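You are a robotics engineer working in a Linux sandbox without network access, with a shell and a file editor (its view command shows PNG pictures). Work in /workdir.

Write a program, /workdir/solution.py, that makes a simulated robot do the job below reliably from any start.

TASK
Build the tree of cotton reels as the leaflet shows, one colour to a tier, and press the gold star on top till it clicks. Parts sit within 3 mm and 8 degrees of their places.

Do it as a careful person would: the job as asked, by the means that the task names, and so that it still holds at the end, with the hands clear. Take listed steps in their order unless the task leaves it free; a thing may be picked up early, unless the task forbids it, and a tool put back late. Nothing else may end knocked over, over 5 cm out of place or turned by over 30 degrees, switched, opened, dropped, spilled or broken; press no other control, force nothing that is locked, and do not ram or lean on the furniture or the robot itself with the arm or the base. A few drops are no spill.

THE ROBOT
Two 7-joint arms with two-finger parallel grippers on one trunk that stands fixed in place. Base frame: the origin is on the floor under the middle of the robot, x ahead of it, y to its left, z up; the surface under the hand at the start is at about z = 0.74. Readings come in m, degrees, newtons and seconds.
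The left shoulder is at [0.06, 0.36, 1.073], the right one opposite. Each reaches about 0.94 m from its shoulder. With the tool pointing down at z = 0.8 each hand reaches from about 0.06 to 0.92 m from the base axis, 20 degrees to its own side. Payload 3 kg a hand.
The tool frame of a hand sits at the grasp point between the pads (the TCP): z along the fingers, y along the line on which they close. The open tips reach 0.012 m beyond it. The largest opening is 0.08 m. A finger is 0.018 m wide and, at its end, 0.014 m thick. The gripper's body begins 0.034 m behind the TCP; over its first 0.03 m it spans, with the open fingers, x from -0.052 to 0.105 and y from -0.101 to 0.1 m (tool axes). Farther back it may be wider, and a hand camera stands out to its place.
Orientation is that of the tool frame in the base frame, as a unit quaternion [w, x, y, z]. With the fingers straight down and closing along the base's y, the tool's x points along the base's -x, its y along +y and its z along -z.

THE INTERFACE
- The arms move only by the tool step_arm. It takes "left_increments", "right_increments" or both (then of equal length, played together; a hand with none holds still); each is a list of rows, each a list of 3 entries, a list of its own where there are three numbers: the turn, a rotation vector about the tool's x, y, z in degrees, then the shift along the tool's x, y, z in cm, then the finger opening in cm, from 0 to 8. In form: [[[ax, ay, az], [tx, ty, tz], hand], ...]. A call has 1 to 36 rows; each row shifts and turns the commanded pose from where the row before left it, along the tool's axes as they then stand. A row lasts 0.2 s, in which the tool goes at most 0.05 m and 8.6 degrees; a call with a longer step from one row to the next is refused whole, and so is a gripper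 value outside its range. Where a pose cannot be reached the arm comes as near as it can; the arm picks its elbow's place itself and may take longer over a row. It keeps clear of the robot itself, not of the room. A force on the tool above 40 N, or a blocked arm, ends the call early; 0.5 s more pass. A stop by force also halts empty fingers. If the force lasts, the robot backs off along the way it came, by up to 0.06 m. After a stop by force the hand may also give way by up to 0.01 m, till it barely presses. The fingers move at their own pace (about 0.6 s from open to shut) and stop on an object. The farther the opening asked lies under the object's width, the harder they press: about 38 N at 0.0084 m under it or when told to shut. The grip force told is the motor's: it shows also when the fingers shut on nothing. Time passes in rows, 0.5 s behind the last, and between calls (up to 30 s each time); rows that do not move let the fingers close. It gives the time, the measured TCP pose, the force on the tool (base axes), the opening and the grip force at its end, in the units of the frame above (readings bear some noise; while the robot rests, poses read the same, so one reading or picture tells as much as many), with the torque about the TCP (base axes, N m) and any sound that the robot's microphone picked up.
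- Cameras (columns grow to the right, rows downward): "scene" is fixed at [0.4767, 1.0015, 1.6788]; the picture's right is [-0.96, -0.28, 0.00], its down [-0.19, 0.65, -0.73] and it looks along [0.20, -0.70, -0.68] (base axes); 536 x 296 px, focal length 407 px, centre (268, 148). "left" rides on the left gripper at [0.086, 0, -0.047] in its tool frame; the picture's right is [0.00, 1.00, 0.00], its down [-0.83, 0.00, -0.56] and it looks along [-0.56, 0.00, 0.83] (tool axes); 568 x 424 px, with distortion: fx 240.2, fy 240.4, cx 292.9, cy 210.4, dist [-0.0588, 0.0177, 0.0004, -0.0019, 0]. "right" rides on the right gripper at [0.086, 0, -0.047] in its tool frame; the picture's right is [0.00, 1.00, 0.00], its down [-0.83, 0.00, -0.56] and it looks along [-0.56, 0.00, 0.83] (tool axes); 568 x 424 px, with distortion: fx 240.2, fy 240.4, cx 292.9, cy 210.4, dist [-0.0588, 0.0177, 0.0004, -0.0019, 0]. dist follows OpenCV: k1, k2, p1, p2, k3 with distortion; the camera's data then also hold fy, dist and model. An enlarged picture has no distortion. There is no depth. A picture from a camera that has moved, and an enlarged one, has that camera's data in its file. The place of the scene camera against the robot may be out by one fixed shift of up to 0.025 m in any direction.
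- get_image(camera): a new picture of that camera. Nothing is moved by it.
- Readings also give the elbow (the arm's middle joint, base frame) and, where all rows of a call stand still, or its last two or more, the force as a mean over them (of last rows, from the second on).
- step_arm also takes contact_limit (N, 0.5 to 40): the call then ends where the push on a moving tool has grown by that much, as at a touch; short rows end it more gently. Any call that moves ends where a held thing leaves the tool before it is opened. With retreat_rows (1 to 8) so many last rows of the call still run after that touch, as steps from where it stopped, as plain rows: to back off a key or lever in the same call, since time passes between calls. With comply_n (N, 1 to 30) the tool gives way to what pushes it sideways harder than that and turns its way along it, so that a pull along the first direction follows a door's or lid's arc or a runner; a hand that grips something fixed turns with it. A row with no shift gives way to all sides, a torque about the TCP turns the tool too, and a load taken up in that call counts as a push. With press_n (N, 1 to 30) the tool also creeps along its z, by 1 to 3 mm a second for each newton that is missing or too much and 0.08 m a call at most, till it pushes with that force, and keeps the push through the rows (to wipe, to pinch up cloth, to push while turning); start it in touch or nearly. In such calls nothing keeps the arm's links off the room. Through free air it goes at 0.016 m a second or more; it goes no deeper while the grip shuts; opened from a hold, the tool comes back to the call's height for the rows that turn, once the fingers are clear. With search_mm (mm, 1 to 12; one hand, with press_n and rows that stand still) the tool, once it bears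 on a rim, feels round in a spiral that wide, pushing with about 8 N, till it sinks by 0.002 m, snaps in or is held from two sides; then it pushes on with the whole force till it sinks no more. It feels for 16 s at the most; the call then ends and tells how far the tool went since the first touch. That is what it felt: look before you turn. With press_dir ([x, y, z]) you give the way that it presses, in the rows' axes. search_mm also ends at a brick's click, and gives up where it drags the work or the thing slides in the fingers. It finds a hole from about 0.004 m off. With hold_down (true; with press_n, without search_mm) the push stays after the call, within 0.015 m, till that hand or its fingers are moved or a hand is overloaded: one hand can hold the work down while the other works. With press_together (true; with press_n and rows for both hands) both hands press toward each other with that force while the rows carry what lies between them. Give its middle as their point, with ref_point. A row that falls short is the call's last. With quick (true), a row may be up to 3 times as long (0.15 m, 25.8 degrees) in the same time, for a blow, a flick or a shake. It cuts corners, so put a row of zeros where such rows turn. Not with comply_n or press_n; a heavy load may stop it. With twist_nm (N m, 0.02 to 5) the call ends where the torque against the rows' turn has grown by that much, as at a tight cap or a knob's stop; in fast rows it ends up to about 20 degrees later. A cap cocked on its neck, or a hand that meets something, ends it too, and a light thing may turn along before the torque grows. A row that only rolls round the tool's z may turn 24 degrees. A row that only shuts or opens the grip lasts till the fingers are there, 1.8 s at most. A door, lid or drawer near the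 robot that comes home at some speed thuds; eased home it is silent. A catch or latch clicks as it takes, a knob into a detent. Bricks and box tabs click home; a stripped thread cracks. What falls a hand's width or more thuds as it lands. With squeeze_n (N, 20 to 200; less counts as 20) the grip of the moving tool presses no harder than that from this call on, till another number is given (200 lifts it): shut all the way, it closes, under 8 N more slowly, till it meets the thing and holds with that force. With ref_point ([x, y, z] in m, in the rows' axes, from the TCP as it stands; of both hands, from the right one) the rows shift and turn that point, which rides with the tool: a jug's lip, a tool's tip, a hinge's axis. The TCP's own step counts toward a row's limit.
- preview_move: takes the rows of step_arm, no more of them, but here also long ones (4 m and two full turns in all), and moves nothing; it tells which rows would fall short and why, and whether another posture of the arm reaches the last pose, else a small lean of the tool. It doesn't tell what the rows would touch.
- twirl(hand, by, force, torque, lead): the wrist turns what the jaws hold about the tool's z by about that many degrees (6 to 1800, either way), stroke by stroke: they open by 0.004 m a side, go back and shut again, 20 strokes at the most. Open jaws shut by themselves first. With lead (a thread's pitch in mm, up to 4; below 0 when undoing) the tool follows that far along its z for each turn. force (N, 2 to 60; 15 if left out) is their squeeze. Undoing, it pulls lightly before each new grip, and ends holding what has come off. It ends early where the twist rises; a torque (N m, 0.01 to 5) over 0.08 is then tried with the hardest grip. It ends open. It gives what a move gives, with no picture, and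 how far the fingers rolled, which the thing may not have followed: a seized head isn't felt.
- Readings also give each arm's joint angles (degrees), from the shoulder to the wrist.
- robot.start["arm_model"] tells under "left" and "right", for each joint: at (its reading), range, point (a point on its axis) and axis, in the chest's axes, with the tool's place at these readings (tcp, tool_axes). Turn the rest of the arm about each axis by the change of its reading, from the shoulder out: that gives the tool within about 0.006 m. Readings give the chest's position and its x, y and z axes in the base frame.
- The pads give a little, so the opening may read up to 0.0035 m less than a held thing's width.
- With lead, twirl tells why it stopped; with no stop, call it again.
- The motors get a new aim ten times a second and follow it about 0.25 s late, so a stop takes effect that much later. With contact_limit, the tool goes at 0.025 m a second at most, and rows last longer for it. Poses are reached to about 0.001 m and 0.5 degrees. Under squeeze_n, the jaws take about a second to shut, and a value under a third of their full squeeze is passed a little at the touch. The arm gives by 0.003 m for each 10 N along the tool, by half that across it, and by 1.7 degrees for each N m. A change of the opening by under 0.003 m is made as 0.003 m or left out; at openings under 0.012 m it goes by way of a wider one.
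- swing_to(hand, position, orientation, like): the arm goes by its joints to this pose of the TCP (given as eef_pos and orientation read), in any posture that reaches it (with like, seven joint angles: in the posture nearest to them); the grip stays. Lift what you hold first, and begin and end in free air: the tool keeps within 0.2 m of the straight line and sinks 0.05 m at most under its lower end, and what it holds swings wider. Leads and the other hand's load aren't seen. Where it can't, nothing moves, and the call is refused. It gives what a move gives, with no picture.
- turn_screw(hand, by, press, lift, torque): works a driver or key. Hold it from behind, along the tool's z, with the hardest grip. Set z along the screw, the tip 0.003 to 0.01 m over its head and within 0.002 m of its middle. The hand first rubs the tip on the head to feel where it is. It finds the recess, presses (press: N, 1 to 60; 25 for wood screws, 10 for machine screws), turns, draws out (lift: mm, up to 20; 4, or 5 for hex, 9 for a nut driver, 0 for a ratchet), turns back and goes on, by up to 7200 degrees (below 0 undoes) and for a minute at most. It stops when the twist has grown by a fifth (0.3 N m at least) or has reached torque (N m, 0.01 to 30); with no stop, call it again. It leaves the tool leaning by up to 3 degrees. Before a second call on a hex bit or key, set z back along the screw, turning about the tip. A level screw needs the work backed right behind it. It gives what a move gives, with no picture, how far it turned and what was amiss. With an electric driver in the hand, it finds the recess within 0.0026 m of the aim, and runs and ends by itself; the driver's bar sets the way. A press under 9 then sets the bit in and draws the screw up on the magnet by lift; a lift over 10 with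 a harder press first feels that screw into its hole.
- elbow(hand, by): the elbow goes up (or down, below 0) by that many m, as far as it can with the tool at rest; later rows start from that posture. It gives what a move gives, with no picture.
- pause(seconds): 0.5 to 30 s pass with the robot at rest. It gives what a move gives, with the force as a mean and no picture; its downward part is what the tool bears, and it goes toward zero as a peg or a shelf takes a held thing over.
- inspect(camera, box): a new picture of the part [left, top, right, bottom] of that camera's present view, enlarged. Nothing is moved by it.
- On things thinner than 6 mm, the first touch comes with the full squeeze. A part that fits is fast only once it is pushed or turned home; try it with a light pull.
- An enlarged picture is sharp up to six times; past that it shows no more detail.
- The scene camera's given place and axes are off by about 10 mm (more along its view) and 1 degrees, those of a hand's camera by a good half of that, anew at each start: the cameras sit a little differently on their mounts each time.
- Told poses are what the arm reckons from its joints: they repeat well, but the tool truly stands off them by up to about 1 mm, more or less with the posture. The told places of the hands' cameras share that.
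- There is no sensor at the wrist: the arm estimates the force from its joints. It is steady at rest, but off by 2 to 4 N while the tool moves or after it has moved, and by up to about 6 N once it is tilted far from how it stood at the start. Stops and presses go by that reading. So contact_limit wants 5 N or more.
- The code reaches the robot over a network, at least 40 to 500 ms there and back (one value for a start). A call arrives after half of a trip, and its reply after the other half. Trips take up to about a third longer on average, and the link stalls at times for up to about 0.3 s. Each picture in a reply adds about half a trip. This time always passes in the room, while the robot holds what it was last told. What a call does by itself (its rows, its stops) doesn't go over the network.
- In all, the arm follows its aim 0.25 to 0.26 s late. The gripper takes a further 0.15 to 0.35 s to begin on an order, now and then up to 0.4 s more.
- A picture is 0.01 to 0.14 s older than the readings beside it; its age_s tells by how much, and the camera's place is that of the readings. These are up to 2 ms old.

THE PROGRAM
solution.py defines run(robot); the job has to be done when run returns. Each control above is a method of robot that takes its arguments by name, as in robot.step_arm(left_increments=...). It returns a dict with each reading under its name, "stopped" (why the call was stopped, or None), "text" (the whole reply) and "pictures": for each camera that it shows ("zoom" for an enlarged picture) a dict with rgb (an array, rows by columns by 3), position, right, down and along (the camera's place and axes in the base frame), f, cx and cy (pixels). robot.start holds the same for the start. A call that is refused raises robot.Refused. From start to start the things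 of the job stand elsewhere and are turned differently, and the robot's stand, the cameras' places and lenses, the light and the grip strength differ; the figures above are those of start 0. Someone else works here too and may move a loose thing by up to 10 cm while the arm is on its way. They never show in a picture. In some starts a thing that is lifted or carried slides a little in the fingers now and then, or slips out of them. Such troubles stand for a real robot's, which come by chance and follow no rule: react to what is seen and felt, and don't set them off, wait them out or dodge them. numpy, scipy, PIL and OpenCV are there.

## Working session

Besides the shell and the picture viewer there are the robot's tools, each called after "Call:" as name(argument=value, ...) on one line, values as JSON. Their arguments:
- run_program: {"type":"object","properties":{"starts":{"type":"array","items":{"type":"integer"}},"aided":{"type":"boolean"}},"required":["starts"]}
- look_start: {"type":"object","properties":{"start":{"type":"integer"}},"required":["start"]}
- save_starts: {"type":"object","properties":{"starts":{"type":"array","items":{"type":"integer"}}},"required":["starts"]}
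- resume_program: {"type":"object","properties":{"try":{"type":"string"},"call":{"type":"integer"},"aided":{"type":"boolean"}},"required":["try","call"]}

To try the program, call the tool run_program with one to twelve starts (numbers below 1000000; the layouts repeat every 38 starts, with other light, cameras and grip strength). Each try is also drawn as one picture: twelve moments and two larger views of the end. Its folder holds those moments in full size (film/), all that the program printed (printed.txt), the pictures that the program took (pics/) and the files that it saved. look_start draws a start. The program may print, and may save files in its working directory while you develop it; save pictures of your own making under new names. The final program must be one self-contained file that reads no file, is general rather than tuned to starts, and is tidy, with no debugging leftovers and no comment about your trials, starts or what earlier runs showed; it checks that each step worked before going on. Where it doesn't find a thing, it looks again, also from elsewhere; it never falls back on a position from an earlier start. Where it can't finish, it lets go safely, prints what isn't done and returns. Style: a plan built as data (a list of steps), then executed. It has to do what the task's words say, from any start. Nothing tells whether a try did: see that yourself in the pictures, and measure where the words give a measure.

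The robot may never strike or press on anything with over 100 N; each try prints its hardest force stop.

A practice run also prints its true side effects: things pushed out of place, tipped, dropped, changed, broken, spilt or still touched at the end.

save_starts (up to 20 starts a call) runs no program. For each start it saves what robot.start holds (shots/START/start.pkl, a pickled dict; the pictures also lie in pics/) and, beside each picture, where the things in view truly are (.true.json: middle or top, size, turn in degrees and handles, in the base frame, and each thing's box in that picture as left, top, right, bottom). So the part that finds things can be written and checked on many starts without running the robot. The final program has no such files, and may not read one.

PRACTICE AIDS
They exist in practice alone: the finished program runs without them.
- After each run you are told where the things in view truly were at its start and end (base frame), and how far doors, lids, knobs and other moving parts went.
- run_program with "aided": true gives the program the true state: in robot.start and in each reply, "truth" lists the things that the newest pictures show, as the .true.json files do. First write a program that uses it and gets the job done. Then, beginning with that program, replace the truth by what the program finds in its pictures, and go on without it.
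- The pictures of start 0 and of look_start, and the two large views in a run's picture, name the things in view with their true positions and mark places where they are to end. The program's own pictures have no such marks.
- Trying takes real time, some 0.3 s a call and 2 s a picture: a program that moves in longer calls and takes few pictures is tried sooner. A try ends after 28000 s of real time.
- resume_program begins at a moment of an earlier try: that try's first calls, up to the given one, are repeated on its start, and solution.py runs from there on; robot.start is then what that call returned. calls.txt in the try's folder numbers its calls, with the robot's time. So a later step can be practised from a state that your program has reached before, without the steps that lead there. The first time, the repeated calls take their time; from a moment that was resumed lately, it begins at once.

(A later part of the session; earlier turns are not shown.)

```bash
cd /workdir && wc -l src/*.py && cat src/10_head.py src/20_parts.py src/30_vision.py
```

```text
   87 src/10_head.py
  148 src/20_parts.py
  191 src/30_vision.py
  102 src/40_search.py
  230 src/50_hand.py
  132 src/60_planning.py
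  195 src/70_scene.py
  310 src/80_job.py
 1395 total
"""Builds the tree of cotton reels that the leaflet shows and presses the star on top.

The job is a list of steps (see make_plan). Parts are found by drawing models of them into the
hand cameras' pictures and fitting the drawn edges to the seen ones. Grasps are chosen against a
model of the hand, the arm's reach and everything that stands on the table.

Lengths are in metres, angles in degrees and forces in newtons, in the robot's base frame.
"""
from collections import namedtuple
from contextlib import suppress
from dataclasses import dataclass, field, replace
from functools import cache
from itertools import islice

import cv2
import numpy as np
from scipy import ndimage
from scipy.optimize import least_squares
from scipy.spatial.transform import Rotation

UP = np.array([0.0, 0.0, 1.0])


class Trouble(Exception):
    """A move or a look did not come out as it should."""


# ---------------------------------------------------------------------------------------------
# Poses
# ---------------------------------------------------------------------------------------------

def turn(axis, degrees):
    return Rotation.from_euler(axis, degrees, degrees=True).as_matrix()


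def wrap(angle, period=360.0):
    return (angle + period / 2) % period - period / 2


def bearing(vector):
    return np.degrees(np.arctan2(vector[1], vector[0]))


def level(degrees):
    """The level unit vector with that bearing."""
    return np.array([np.cos(np.radians(degrees)), np.sin(np.radians(degrees)), 0.0])


def apart(a, b):
    """The distance between two points as seen from above."""
    return float(np.hypot(a[0] - b[0], a[1] - b[1]))


@dataclass(frozen=True, eq=False)
class Pose:
    p: np.ndarray
    R: np.ndarray = field(default_factory=lambda: np.eye(3))

    def __matmul__(self, other):
        return Pose(self.apply(other.p), self.R @ other.R)

    def apply(self, points):
        return np.asarray(points) @ self.R.T + self.p

    def inverse(self):
        return Pose(-self.R.T @ self.p, self.R.T)

    def shifted(self, shift):
        return Pose(self.p + shift, self.R)

    def nudged(self, by):
        """Shifted by by[:3] and turned by the rotation vector by[3:], both in its own axes."""
        return self @ Pose(np.asarray(by[:3]), Rotation.from_rotvec(by[3:], degrees=True).as_matrix())

    @property
    def yaw(self):
        return bearing(self.R[:, 0])

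    @property
    def lean(self):
        return float(np.degrees(np.arccos(np.clip(self.R[2, 2], -1, 1))))


def upright(x, y, z, yaw=0.0):
    return Pose(np.array([x, y, z], float), turn("z", yaw))


# ---------------------------------------------------------------------------------------------
# The parts of the kit. A part's frame lies in the middle of its underside, with z up its axis.
# ---------------------------------------------------------------------------------------------

COLOURS = ("white", "wood", "green", "red", "gold")
WHITE, WOOD, GREEN, RED, GOLD, UNKNOWN = range(6)


def circle(radius, z=0.0, count=24):
    return np.array([radius * level(360 * i / count) + z * UP for i in range(count)])


class Cylinder:
    def __init__(self, colour, radius, bottom, top, at=(0.0, 0.0)):
        self.colour, self.radius, self.bottom, self.top = colour, radius, bottom, top
        self.at = np.array([at[0], at[1], 0.0])
        self.corners = self.at + np.vstack([circle(1.01 * radius, z) for z in (bottom, top)])

    def span(self, origin, rays):
        """How far along each ray it enters and leaves the solid."""
        near, far = round_span((origin - self.at)[:2], rays[..., :2], self.radius)
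        low, high = (self.bottom - origin[2]) / rays[..., 2], (self.top - origin[2]) / rays[..., 2]
        return np.maximum(near, np.minimum(low, high)), np.minimum(far, np.maximum(low, high))


class Ball:
    def __init__(self, colour, radius, at):
        self.colour, self.radius, self.at = colour, radius, at
        self.corners = at + np.vstack([circle(1.1 * radius, z, 8) for z in (-radius, radius)])

    def span(self, origin, rays):
        return round_span(origin - self.at, rays, self.radius)


class Prism:
    """A convex outline of (y, z) points, drawn out along x."""

    def __init__(self, colour, outline, half_depth):
        self.colour = colour
        flat = np.insert(np.array(outline, float), 0, 0.0, axis=1)
        normals = np.cross(np.roll(flat, -1, axis=0) - flat, [1, 0, 0])
        normals *= np.sign(np.sum(normals * (flat - flat.mean(axis=0)), axis=1))[:, None]
        self.normals = np.vstack([normals, [[1, 0, 0], [-1, 0, 0]]])
        self.limits = np.r_[np.sum(normals * flat, axis=1), half_depth, half_depth]
        self.corners = np.vstack([flat + [side * half_depth, 0, 0] for side in (-1, 1)])

    def span(self, origin, rays):
        rate = rays @ self.normals.T
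        far = (self.limits - self.normals @ origin) / rate
        return np.where(rate < 0, far, -np.inf).max(axis=-1), np.where(rate > 0, far, np.inf).min(axis=-1)


def round_span(origin, rays, radius):
    a, b = np.sum(rays * rays, axis=-1), rays @ origin
    root = np.sqrt(b * b - a * (origin @ origin - radius * radius))
    return (-b - root) / a, (-b + root) / a


@dataclass(frozen=True, eq=False)
class Shape:
    name: str
    solids: tuple
    radius: float = 0.0
    height: float = 0.0
    grip_width: float = 0.0
    grip_heights: tuple = ()   # where the pads may take it, the best first
    period: float = 0.0        # the turn after which it looks the same; 0 for a reel
    deck: float = 0.0          # the height of the face on which reels stand
    pegs: tuple = ()
    beads: tuple = ()


REEL_RADIUS, REEL_HEIGHT = 0.016, 0.044
PEG_RADIUS, PEG_HEIGHT = 0.0032, 0.018
POST_RADIUS, POST_HEIGHT = 0.010, 0.045
SPIGOT_RADIUS, SPIGOT_HEIGHT = 0.005, 0.012
BEAD_RADIUS, BEAD_HEIGHT = 0.0045, 0.0035
THREAD_RADIUS, LABEL_INNER, LABEL_OUTER = 0.01525, 0.0056, 0.0125


def reel_shape(colour):
    film = 0.00002
    return Shape(f"{COLOURS[colour]} reel", (
        Cylinder(WOOD, THREAD_RADIUS - film, 0.0, REEL_HEIGHT),
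        Cylinder(WOOD, REEL_RADIUS, 0.0, 0.0022),
        Cylinder(WOOD, REEL_RADIUS, 0.0406, 0.0433),
        Cylinder(colour, THREAD_RADIUS, 0.0045, 0.0395),
        Cylinder(colour, LABEL_OUTER, -film, REEL_HEIGHT + film),
        Cylinder(WOOD, LABEL_INNER, -2 * film, REEL_HEIGHT + 2 * film),
    ), REEL_RADIUS, REEL_HEIGHT, 2 * REEL_RADIUS, (0.033, 0.038))


def disc_shape(name, radius, deck, chamfer, count, peg_ring, bead_ring):
    """A round board with a post, and a ring of pegs with beads between. One peg lies along -x."""
    period = 360 / count
    pegs = tuple(peg_ring * level(180 + period * i) + deck * UP for i in range(count))
    beads = tuple(bead_ring * level(period * i) + (deck + BEAD_HEIGHT) * UP for i in range(count))
    shoulder = deck + POST_HEIGHT
    solids = (Cylinder(WOOD, radius, 0.0, deck - chamfer),
              Cylinder(WOOD, radius - chamfer, 0.0, deck),
              Cylinder(WOOD, POST_RADIUS, deck, shoulder),
              Cylinder(WOOD, SPIGOT_RADIUS, shoulder, shoulder + SPIGOT_HEIGHT),
              *(Cylinder(WOOD, PEG_RADIUS, deck, deck + PEG_HEIGHT, peg) for peg in pegs),
              *(Ball(RED, BEAD_RADIUS, bead) for bead in beads))
    return Shape(name, solids, radius, shoulder + SPIGOT_HEIGHT, 2 * POST_RADIUS,
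                 (shoulder - 0.010, shoulder - 0.005), period, deck, pegs, beads)


def star_shape(outer=0.0302, inner=0.0144, middle=0.0339):
    """A five-pointed plate that faces along x, on a neck and a round foot."""

    def point(radius, angle):
        return radius * np.sin(np.radians(angle)), middle + radius * np.cos(np.radians(angle))

    arms = [Prism(GOLD, [point(0, 0), point(inner, a - 36), point(outer, a), point(inner, a + 36)], 0.0055)
            for a in range(0, 360, 72)]
    solids = (Cylinder(GOLD, 0.0256, 0.0, 0.005), Cylinder(GOLD, 0.009, 0.005, 0.018), *arms)
    half_width, side_height = point(outer, 72)
    return Shape("star", solids, half_width, middle + outer, 2 * half_width, (side_height + 0.002,), 180.0)


REELS = {colour: reel_shape(colour) for colour in (GREEN, RED, WHITE)}
BASE = disc_shape("base", 0.098, 0.022, 0.003, 7, 0.076, 0.083)
LARGE_TIER = disc_shape("large tier", 0.075, 0.008, 0.001, 5, 0.056, 0.063)
SMALL_TIER = disc_shape("small tier", 0.055, 0.008, 0.001, 3, 0.036, 0.043)
STAR = star_shape()

# What the leaflet shows, from the bottom up: each disc, its reels, and what goes on its post.
LEAFLET = ((BASE, REELS[GREEN], LARGE_TIER), (LARGE_TIER, REELS[RED], SMALL_TIER), (SMALL_TIER, REELS[WHITE], STAR))
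KIT = {shape: count for disc, reel, cover in LEAFLET for shape, count in ((reel, len(disc.pegs)), (cover, 1))}
POST = -1


@dataclass(eq=False)
class Part:
    shape: Shape
    pose: Pose
    on: "Part | None" = None   # the disc on which it has been seated

    @property
    def corners(self):
        return self.pose.apply(np.vstack([solid.corners for solid in self.shape.solids]))

    @property
    def middle(self):
        return self.pose.apply(self.shape.height / 2 * UP)


# ---------------------------------------------------------------------------------------------
# Pictures
# ---------------------------------------------------------------------------------------------

WOOD_TINT = np.array([0.25, -0.42])


class Camera:
    def __init__(self, pose, f, centre, size):
        self.pose, self.f, self.centre, self.size = pose, f, np.array(centre), np.array(size)

    def project(self, points, pose=None):
        """The pixels at which points appear."""
        local = (pose or self.pose).inverse().apply(points)
        return local[..., :2] / np.maximum(local[..., 2:], 1e-3) * self.f + self.centre

    def rays(self, pixels):
        """The directions of pixels, scaled to go one unit along the camera's view."""
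        flat = (pixels - self.centre) / self.f
        return np.concatenate([flat, np.ones_like(flat[..., :1])], axis=-1) @ self.pose.R.T

    def on_plane(self, pixels, z):
        rays = self.rays(np.asarray(pixels, float))
        return self.pose.p + rays * (z - self.pose.p[2]) / rays[..., 2:]

    def shows(self, points, margin=0):
        pixels = self.project(points)
        return np.all((pixels >= margin) & (pixels <= self.size - 1 - margin), axis=-1)

    def scale(self, point):
        """Pixels to a metre at that point."""
        return self.f / max((point - self.pose.p) @ self.pose.R[:, 2], 0.02)

    def box(self, points, margin=0):
        """The corners of the part of the picture that holds the points."""
        pixels = self.project(points)
        low = np.clip(np.floor(pixels.min(axis=0)) - margin, 0, self.size)
        high = np.clip(np.ceil(pixels.max(axis=0)) + 1 + margin, 0, self.size)
        return low.astype(int), high.astype(int)


def told_camera(picture):
    axes = np.array([picture["right"], picture["down"], picture["along"]]).T
    pose = Pose(np.array(picture["position"]), Rotation.from_matrix(axes).as_matrix())
    return pose, picture["f"], (picture["cx"] - 0.5, picture["cy"] - 0.5), picture["rgb"].shape[1::-1]


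class View(Camera):
    """An enlarged picture, its camera, and how much of each colour of the kit each pixel has."""

    def __init__(self, picture, mount=np.zeros(6), cast=np.zeros(2)):
        super().__init__(*told_camera(picture))
        self.told, self.pose = self.pose, self.pose.nudged(mount)
        self.smooth = cv2.GaussianBlur(picture["rgb"].astype(np.float32), (0, 0), 0.7)
        log = np.log(self.smooth + 3)
        self.tint = log[..., ::2] - log[..., 1:2] - cast.astype(np.float32)
        self.shares = colour_shares(self.tint[..., 0], self.tint[..., 1])


def colour_shares(red_by_green, blue_by_green):
    def rises(value, at, width):
        return np.clip((value - at) / width + 0.5, 0, 1)

    red = rises(red_by_green + 0.5 * blue_by_green, 0.45, 0.5) * rises(red_by_green, 0.3, 0.2)
    green = rises(-red_by_green - 0.6 * blue_by_green, 0.45, 0.6) * rises(-red_by_green, -0.05, 0.3)
    warm = rises(red_by_green - blue_by_green, 0.35, 0.4) * (1 - red) * (1 - green)
    gold = warm * rises(-blue_by_green, 0.85, 0.4)
    return np.stack([np.clip(1 - red - green - warm, 0, 1), warm - gold, green, red, gold])


def sample(image, pixels):
    pixels = pixels.astype(np.float32)
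    return cv2.remap(image, pixels[..., 0], pixels[..., 1], cv2.INTER_LINEAR)


Drawing = namedtuple("Drawing", "low colour owner depth")


def draw(view, parts, low, high):
    """Ray-casts the parts into a window of the view: each pixel's colour, part number and depth."""
    pixels = np.stack(np.meshgrid(np.arange(low[0], high[0]), np.arange(low[1], high[1])), axis=-1)
    rays = view.rays(pixels)
    depth = np.full(pixels.shape[:2], np.inf)
    colour, owner = np.full(depth.shape, WHITE), np.full(depth.shape, -1)
    with np.errstate(invalid="ignore", divide="ignore"):
        for number, part in enumerate(parts):
            origin = part.pose.inverse().apply(view.pose.p)
            for solid in part.shape.solids:
                a, b = (np.clip(corner, low, high) - low for corner in view.box(part.pose.apply(solid.corners)))
                if np.any(a == b):
                    continue
                window = np.s_[a[1]:b[1], a[0]:b[0]]
                near, far = solid.span(origin, rays[window] @ part.pose.R)
                hit = (near < far) & (near > 0) & (near < depth[window])
                depth[window][hit], colour[window][hit], owner[window][hit] = near[hit], solid.colour, number
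    return Drawing(low, colour, owner, depth)


Edges = namedtuple("Edges", "points normals colours")


def model_edges(view, part, others, most=220):
    """Points on the part, in its frame, where a patch of one of its colours ends in this view."""
    low, high = view.box(part.corners, margin=4)
    found = [Edges(np.zeros((0, 3)), np.zeros((0, 2)), np.zeros(0, int))]
    if np.any(high - low < 6):
        return found[0]
    drawn = draw(view, [part, *others], low, high)
    for colour in {solid.colour for solid in part.shape.solids}:
        patch = drawn.colour == colour
        slope = np.gradient(cv2.GaussianBlur(patch.astype(np.float32), (0, 0), 1.2))
        pixels, depths, normals = [], [], []
        for step in ((0, 1), (1, 0)):
            ay, ax = np.nonzero(np.diff(patch, axis=step[0]))
            by, bx = ay + step[1], ax + step[0]
            in_front = drawn.depth[ay, ax] < drawn.depth[by, bx]
            owner = np.where(in_front, drawn.owner[ay, ax], drawn.owner[by, bx])
            normal = -np.c_[slope[1][ay, ax] + slope[1][by, bx], slope[0][ay, ax] + slope[0][by, bx]]
            length = np.linalg.norm(normal, axis=1)
            keep = (owner == 0) & (length > 0.3) & (drawn.colour[ay, ax] != UNKNOWN) & (drawn.colour[by, bx] != UNKNOWN)
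            pixels.append(np.c_[ax + bx, ay + by][keep] / 2 + low)
            depths.append(np.minimum(drawn.depth[ay, ax], drawn.depth[by, bx])[keep])
            normals.append(normal[keep] / length[keep, None])
        pixels, depths, normals = (np.concatenate(each) for each in (pixels, depths, normals))
        chosen = np.random.default_rng(0).permutation(len(pixels))[:most]
        points = view.pose.p + view.rays(pixels[chosen]) * depths[chosen, None]
        found.append(Edges(part.pose.inverse().apply(points), normals[chosen], np.full(len(chosen), colour)))
    return Edges(*(np.concatenate(each) for each in zip(*found)))


def match_edges(view, pose, edges, reach, close):
    """Looks across each edge, up to reach pixels, for its colour's end: the pixels, and which were found.

    The colour tells which edge is meant; the steepest change close to that tells just where it is.
    """
    pixels = view.project(pose.apply(edges.points))
    side = round(3 + 2 * close)
    steps = np.arange(-int(2 * reach) - side, int(2 * reach) + side + 1) / 2
    across = pixels[:, None] + edges.normals[:, None] * steps[:, None]
    profile = np.zeros(across.shape[:2], np.float32)
    for colour in np.unique(edges.colours):
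        profile[edges.colours == colour] = sample(view.shares[colour], across[edges.colours == colour])
    fall = ndimage.correlate1d(profile, np.r_[np.ones(side), 0, -np.ones(side)] / side, axis=1, mode="nearest")
    ends = (fall >= ndimage.maximum_filter1d(fall, 3, axis=1)) & (fall > 0.2) & (np.abs(steps) <= reach)
    rough = steps[np.argmax(ends * fall * (1 - 0.5 * np.abs(steps) / reach), axis=1)]

    change = np.linalg.norm(np.gradient(sample(view.smooth, across), axis=1), axis=2)
    weighted = change * np.exp(-0.5 * ((steps - rough[:, None]) / (1.2 * close)) ** 2)
    weighted = (weighted / (weighted.max(axis=1, keepdims=True) + 1e-6)) ** 6 + 1e-9
    offset = weighted @ steps / weighted.sum(axis=1)
    return pixels + edges.normals * offset[:, None], ends.any(axis=1) & view.shows(pose.apply(edges.points), 2)


def edge_gaps(view, pose, edges, seen, camera=None):
    """By how many pixels each edge of a part at that pose misses the edge that was seen."""
    return np.sum((view.project(pose.apply(edges.points), camera) - seen) * edges.normals, axis=1)


Fit = namedtuple("Fit", "pose score edges seen")


def fit(view, part, others, freedom, reach=0.004, pivot=None):
    """Moves a part's model onto its picture. The score is the share of its edges that then match.

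    freedom tells how far it may well be off: along and about the axes of pivot (its own pose).
    """
    pivot = pivot or part.pose
    rest, freedom = pivot.inverse() @ part.pose, np.array(freedom, float)
    scale = view.scale(part.pose.p)
    close = max(1.0, 0.0004 * scale)
    change, pose = np.zeros(6), part.pose
    for number, share in enumerate((1.0, 1.0, 0.7, 0.4, 0.2, 0.0, 0.0)):
        if number % 2 == 0:
            edges = model_edges(view, replace(part, pose=pose), others)
            if len(edges.points) < 12:
                return Fit(pose, 0.0, None, None)
        span = max(2 * close, share * reach * scale)
        seen, found = match_edges(view, pose, edges, span, close)
        for _ in range(4):
            trials = [change] + [change + 1e-3 * unit for unit in np.eye(6)]
            gaps, *moved = (edge_gaps(view, pivot.nudged(trial * freedom) @ rest, edges, seen)[found] for trial in trials)
            slopes = (np.array(moved) - gaps) * 1e3
            weights = 0.1 / close ** 2 / (1 + (gaps / (0.3 * span)) ** 2)
            change = change - np.linalg.solve(slopes * weights @ slopes.T + np.eye(6), slopes @ (weights * gaps) + change)
        pose = pivot.nudged(change * freedom) @ rest
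    good = found & (np.abs(edge_gaps(view, pose, edges, seen)) < close)
    shares = [(good[edges.colours == colour].sum() + 1) / (np.sum(edges.colours == colour) + 3)
              for colour in np.unique(edges.colours)]
    return Fit(pose, float(np.exp(np.mean(np.log(shares)))), Edges(*(each[good] for each in edges)), seen[good])
```

```bash
cd /workdir && cat src/40_search.py src/50_hand.py
```

```text
# ---------------------------------------------------------------------------------------------
# Finding parts whose place is not known
# ---------------------------------------------------------------------------------------------

STANDING = np.array([0.004, 0.004, 0.0007, 0.3, 0.3, 8.0])   # freedom of a part on a level face
ROUGHLY = np.array([0.01, 0.01, 0.01, 1.5, 1.5, 8.0])        # and before the camera is calibrated
GOOD_FIT = 0.4


@cache
def postures(shape, fallen):
    """The ways in which a part may stand, or lie, over a point of the ground."""
    if fallen:
        lying = turn("y", 90)
        return [upright(0, 0, REEL_RADIUS, yaw) @ Pose(lying @ (-shape.height / 2 * UP), lying)
                for yaw in range(0, 180, 10)]
    if not shape.period:
        return [upright(0, 0, 0)]
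    count = round(np.radians(shape.period) * shape.radius / 0.005)
    return [upright(0, 0, 0, shape.period * ((i + 0.5) / count - 0.5)) for i in range(count)]


@cache
def marks(shape, posture):
    """For each of its colours, points just inside and just outside the edges that show from above."""
    above = Camera(Pose(2 * UP, turn("x", 180)), 3000, (200, 200), (400, 400))
    edges = model_edges(above, Part(shape, posture), [], most=48)
    points = posture.apply(edges.points)
    outward = 0.0016 * np.insert(edges.normals, 2, 0.0, axis=1) @ above.pose.R.T
    return {colour: ((points - outward)[edges.colours == colour], (points + outward)[edges.colours == colour])
            for colour in np.unique(edges.colours)}


def likely_parts(view, shapes, centre, radius, fallen=False):
    """Slides each shape's marks over the level ground round centre. Gives (contrast, part) pairs."""
    cell, layer = 0.0015, 0.003
    half, rim = round(radius / cell), round((max(shape.radius for shape in shapes) + 0.02) / cell)
    steps = np.arange(-half - rim, half + rim + 1) * cell
    grid = centre + np.stack(np.meshgrid(steps, steps, [0.0], indexing="ij"), axis=-1)[:, :, 0]

    @cache
    def plan_view(colour, height):
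        return sample(view.shares[colour], view.project(grid + height * layer * UP))

    def mean_share(colour, points):
        total = np.zeros((2 * half + 1, 2 * half + 1), np.float32)
        for i, j, height in np.round(points / [cell, cell, layer]).astype(int):
            total += plan_view(colour, height)[rim + i:rim + i + 2 * half + 1, rim + j:rim + j + 2 * half + 1]
        return total / len(points)

    found = []
    for shape in shapes:
        poses = postures(shape, fallen)
        contrasts = np.array([np.min([mean_share(colour, inside) - mean_share(colour, outside)
                                      for colour, (inside, outside) in marks(shape, pose).items()], axis=0)
                              for pose in poses])
        best = contrasts.max(axis=0)
        for i, j in np.argwhere((best > 0.24) & (best == ndimage.maximum_filter(best, 13))):
            pose = poses[contrasts[:, i, j].argmax()].shifted(grid[rim + i, rim + j])
            found.append((best[i, j], Part(shape, pose)))
    return sorted(found, key=lambda pair: -pair[0])


def fit_on_ground(view, part, others, freedom=STANDING):
    """Fits a part that stands or lies on something level."""
    return fit(view, part, others, freedom, pivot=Pose(part.middle))


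def find_parts(view, shapes, centre, radius, known, freedom=STANDING, fallen=False):
    """The parts of these shapes, other than the known ones, that the view shows on the ground round centre."""
    found = []
    for _, part in likely_parts(view, shapes, centre, radius, fallen):
        if any(np.linalg.norm(part.middle - other.middle) < 0.024 for other in (*found, *known)):
            continue
        turns = range(0, 180, 20) if part.shape is STAR else (0,)
        best = max((fit_on_ground(view, replace(part, pose=part.pose @ upright(0, 0, 0, by)), [*found, *known], freedom)
                    for by in turns), key=lambda each: each.score)
        if best.score > GOOD_FIT:
            found.append(replace(part, pose=best.pose))
    return found


def solve_mount(sightings, base_pose, height_freedom):
    """Where a camera truly sits on its hand, and where the base is, from its beads in several views.

    Also gives by how far the beads' edges then miss.
    """
    freedom = np.array([0.006, 0.006, 0.006, 0.8, 0.8, 0.8, 0.02, 0.02, height_freedom, 5.0])

    def unpack(x):
        x = x * freedom
        return x[:6], base_pose.nudged([*x[6:9], 0, 0, x[9]])

    def misses(x):
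        mount, pose = unpack(x)
        return np.concatenate([edge_gaps(view, pose, each.edges, each.seen, view.told.nudged(mount))
                               [each.edges.colours == RED] / view.scale(pose.p) for view, each in sightings])

    best = least_squares(lambda x: np.r_[misses(x) / 0.001, x], np.zeros(10), loss="soft_l1").x
    return *unpack(best), float(np.sqrt(np.mean(misses(best) ** 2)))


# ---------------------------------------------------------------------------------------------
# The hands
# ---------------------------------------------------------------------------------------------

DOWN = np.diag([-1.0, 1.0, -1.0])
WRIST_BEHIND, WRIST_ASIDE, WRIST_REACH = 0.207, 0.088, 0.712
ROLL_RANGE = (-200.0, 95.0)
ROW_SHIFT, ROW_TURN = 0.04, 7.5


@dataclass(frozen=True, eq=False)
class Stance:
    """A pose of a hand whose fingers close on a level line.

    At yaw 0 the camera is on the robot's side. Tilt swings the fingertips away from the camera's side.
    """
    p: np.ndarray
    yaw: float
    tilt: float

    @property
    def pose(self):
        return Pose(self.p, hand_axes(self.yaw, self.tilt))

    def shifted(self, shift):
        return replace(self, p=self.p + shift)

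    def at_least(self, z):
        return self.shifted(max(0.0, z - self.p[2]) * UP)

    def steps_to(self, other, shift=ROW_SHIFT):
        """The stances on the straight way to the other, a row apart."""
        count = int(np.ceil(max(1, np.linalg.norm(other.p - self.p) / shift,
                                np.hypot(other.yaw - self.yaw, other.tilt - self.tilt) / ROW_TURN)))
        return [Stance(self.p + share * (other.p - self.p), self.yaw + share * (other.yaw - self.yaw),
                       self.tilt + share * (other.tilt - self.tilt)) for share in np.arange(1, count + 1) / count]


@cache
def hand_axes(yaw, tilt):
    return turn("z", yaw) @ turn("y", -tilt) @ DOWN


def box_points(x, y, z, spacing=0.006):
    """Points all over the faces of a box."""
    axes = [np.linspace(*side, int(abs(side[1] - side[0]) / spacing) + 2) for side in (x, y, z)]
    points = np.stack(np.meshgrid(*axes, indexing="ij"), axis=-1)
    outer = np.ones(points.shape[:3], bool)
    outer[1:-1, 1:-1, 1:-1] = False
    return points[outer]


@cache
def hand_points(opening):
    """The hand's outside in the tool frame: fingers, palm, wrist and camera."""
    gap = opening / 2
    finger = np.vstack([box_points((-0.009, 0.009), (gap, gap + 0.014), (0.002, 0.012), 0.004),
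                        box_points((-0.009, 0.009), (gap, gap + 0.018), (-0.009, 0.002)),
                        box_points((-0.010, 0.010), (gap + 0.004, gap + 0.026), (-0.034, -0.012))])
    return np.vstack([finger, finger * [1, -1, 1],
                      box_points((-0.022, 0.022), (-0.104, 0.104), (-0.045, -0.034)),
                      box_points((-0.032, 0.032), (-0.104, 0.104), (-0.110, -0.045), 0.009),
                      box_points((-0.045, 0.045), (-0.045, 0.045), (-0.200, -0.110), 0.012),
                      box_points((-0.052, -0.030), (-0.030, 0.030), (-0.085, -0.045)),
                      box_points((0.030, 0.080), (-0.020, 0.020), (-0.090, -0.058)),
                      box_points((0.080, 0.108), (-0.020, 0.020), (-0.090, -0.047))])


@cache
def finger_shape(opening):
    """What the fingers may hide from the hand's camera."""
    outline = np.array([(-0.001, 0.014), (0.016, 0.014), (0.032, -0.022), (0.032, -0.06), (-0.001, -0.06)])
    return Shape("fingers", tuple(Prism(UNKNOWN, (outline + [opening / 2, 0]) * [side, 1], 0.012) for side in (1, -1)))


class Hand:
    def __init__(self, robot, name):
        self.robot, self.name = robot, name
        self.side = 1 if name == "left" else -1
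        self.reading = robot.start
        self.shoulder = np.array(robot.start["chest position"]) + [0.06, 0.36 * self.side, 0.0]
        self.rest = Stance(self.shoulder + [0.38, 0.02 * self.side, -0.02], 0.0, 0.0)
        told, *self.lens = told_camera(robot.start["pictures"][name])
        self.eye = self.pose.inverse() @ told
        self.mount, self.cast, self.table_tint = np.zeros(6), np.zeros(2), None
        self.opening = self.width
        self.held = None   # the part in the fingers, with its pose in the tool frame
        self.heard = ""
        self.resync()

    @property
    def pose(self):
        w, x, y, z = self.reading[f"{self.name}_orientation"]
        return Pose(np.array(self.reading[f"{self.name}_eef_pos"]), Rotation.from_quat([x, y, z, w]).as_matrix())

    @property
    def width(self):
        return self.reading[f"{self.name}_gripper_width"]

    def in_the_way(self, pose=None):
        """The fingers and what they hold, as parts, with the hand where it is or at that pose."""
        own = [Part(finger_shape(round(self.width, 3)), upright(0, 0, 0))] + [self.held] * bool(self.held)
        return [replace(part, pose=(pose or self.pose) @ part.pose) for part in own]

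    def outline(self):
        """Points on the hand and on what it holds, in the tool frame."""
        if not self.held:
            return hand_points(round(self.opening, 3))
        return np.vstack([hand_points(round(self.width, 3)), self.held.corners, self.held.pose.p])

    def resync(self):
        """Takes the measured pose for the commanded one, which the rows are counted from."""
        self.commanded = self.pose
        yaw, pitch, _ = Rotation.from_matrix(self.pose.R @ DOWN).as_euler("ZYX", degrees=True)
        about = self.heading(self.pose.p) + self.side * self.reading[f"{self.name}_joint angles"][6]
        self.aim = Stance(self.pose.p, about + wrap(yaw - about), -pitch)

    # What the arm can reach

    def heading(self, point):
        return bearing(point - self.shoulder)

    def wrist(self, stance):
        """How far the wrist would be from the shoulder, and about how far it would be rolled."""
        axes = stance.pose.R
        back = axes.T @ (self.shoulder - stance.p + WRIST_BEHIND * axes[:, 2])
        about = stance.yaw - self.heading(stance.p)
        return (np.hypot(np.hypot(back[0], back[1]) - WRIST_ASIDE, back[2]),
                self.side * (about + wrap(bearing(back) - about)))

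    def reaches(self, stance):
        stretch, roll = self.wrist(stance)
        return stretch <= WRIST_REACH and ROLL_RANGE[0] <= roll <= ROLL_RANGE[1]

    def drawn_in(self, stance):
        """The stance, moved toward the shoulder as far as the arm's length asks."""
        for _ in range(4):
            stance = stance.shifted(-max(0.0, self.wrist(stance)[0] - WRIST_REACH) * level(self.heading(stance.p)))
        return stance

    # Moving

    def follow(self, stances, **options):
        """Plays a row for each stance. Gives the reason if the robot stopped them early."""
        for first in range(0, len(stances), 36):
            rows = []
            for self.aim in stances[first:first + 36]:
                step, self.commanded = self.commanded.inverse() @ self.aim.pose, self.aim.pose
                rows.append([Rotation.from_matrix(step.R).as_rotvec(degrees=True).tolist(),
                             (100 * step.p).tolist(), 100 * self.opening])
            self.reading = self.robot.step_arm(**{f"{self.name}_increments": rows}, **options)
            text = self.reading["text"]
            self.heard += "".join(line for line in text.splitlines() if line.startswith("heard"))
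            if self.reading["stopped"] or "out of reach" in text:
                self.resync()
                return self.reading["stopped"] or "out of reach"
        return None

    def move(self, *waypoints, shift=ROW_SHIFT, **options):
        """Goes straight from each waypoint to the next, through free air."""
        stances = []
        for start, end in zip((self.aim, *waypoints), waypoints):
            stances += start.steps_to(end, shift)
        stopped = self.follow(stances, **options)
        if stopped:
            raise Trouble(f"the {self.name} hand's move ended early: {stopped}")
        if np.linalg.norm(self.pose.p - self.aim.p) > 0.003:
            self.follow([self.aim] * 3)
            if np.linalg.norm(self.pose.p - self.aim.p) > 0.003:
                self.resync()

    def trim(self, stance, within):
        """Works off the last millimetre by which the hand, or what it holds, is beside its place."""
        point = self.held.pose.p if self.held else np.zeros(3)
        for _ in range(4):
            miss = (stance.pose.apply(point) - self.pose.apply(point)) * [1, 1, 0]
            if np.linalg.norm(miss) < within:
                return
            self.move(self.aim.shifted(miss))

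    def lower(self, by, force, shift=0.005):
        """Goes down until that far or until it meets that force. Tells whether it met it."""
        start = self.aim
        stopped = self.follow(start.steps_to(start.shifted(-by * UP), shift), contact_limit=force)
        if stopped and "on the row's line" in stopped:
            self.aim = start.shifted((self.pose.p[2] - start.p[2]) * UP)
            self.commanded = self.aim.pose
        elif stopped:
            raise Trouble(f"the {self.name} hand's way down ended early: {stopped}")
        return bool(stopped)

    def feel_for_hole(self):
        self.follow([self.aim] * 6, press_n=8, search_mm=4, press_dir=(self.aim.pose.R.T @ -UP).tolist())

    def ease(self):
        """Takes the push off what the hand bears on."""
        self.follow(self.aim.steps_to(self.aim.at_least(self.pose.p[2])))

    def set_opening(self, opening):
        self.opening = opening
        self.follow([self.aim] * 2)

    # Looking

    def camera(self, pose=None):
        return Camera((pose or self.pose) @ self.eye, *self.lens)

    def look(self, points):
        """An enlarged picture round the points, taken with the arm at rest."""
        for _ in range(4):
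            before, self.reading = self.pose, self.robot.pause(seconds=0.5)
            if np.linalg.norm(self.pose.p - before.p) < 0.0008:
                break
        low, high = self.camera().box(points, margin=14)
        if np.any(high - low < 20):
            raise Trouble(f"the {self.name} camera does not face what it should look at")
        reply = self.robot.inspect(camera=self.name, box=[*low.tolist(), *high.tolist()])
        return View(reply["pictures"]["zoom"], self.mount, self.cast)

    def viewpoint(self, target, distance, swing=0.0, tilt=-20.0):
        """A stance from which the camera faces the target, tilted further where the arm is too short."""
        yaw = self.heading(target) + swing
        for tilt in np.arange(tilt, 21.0, 5.0):
            axes = hand_axes(yaw, tilt)
            stance = Stance(target - axes @ self.eye.apply(distance * UP), yaw, tilt)
            if self.reaches(stance):
                break
        return self.drawn_in(stance)
```

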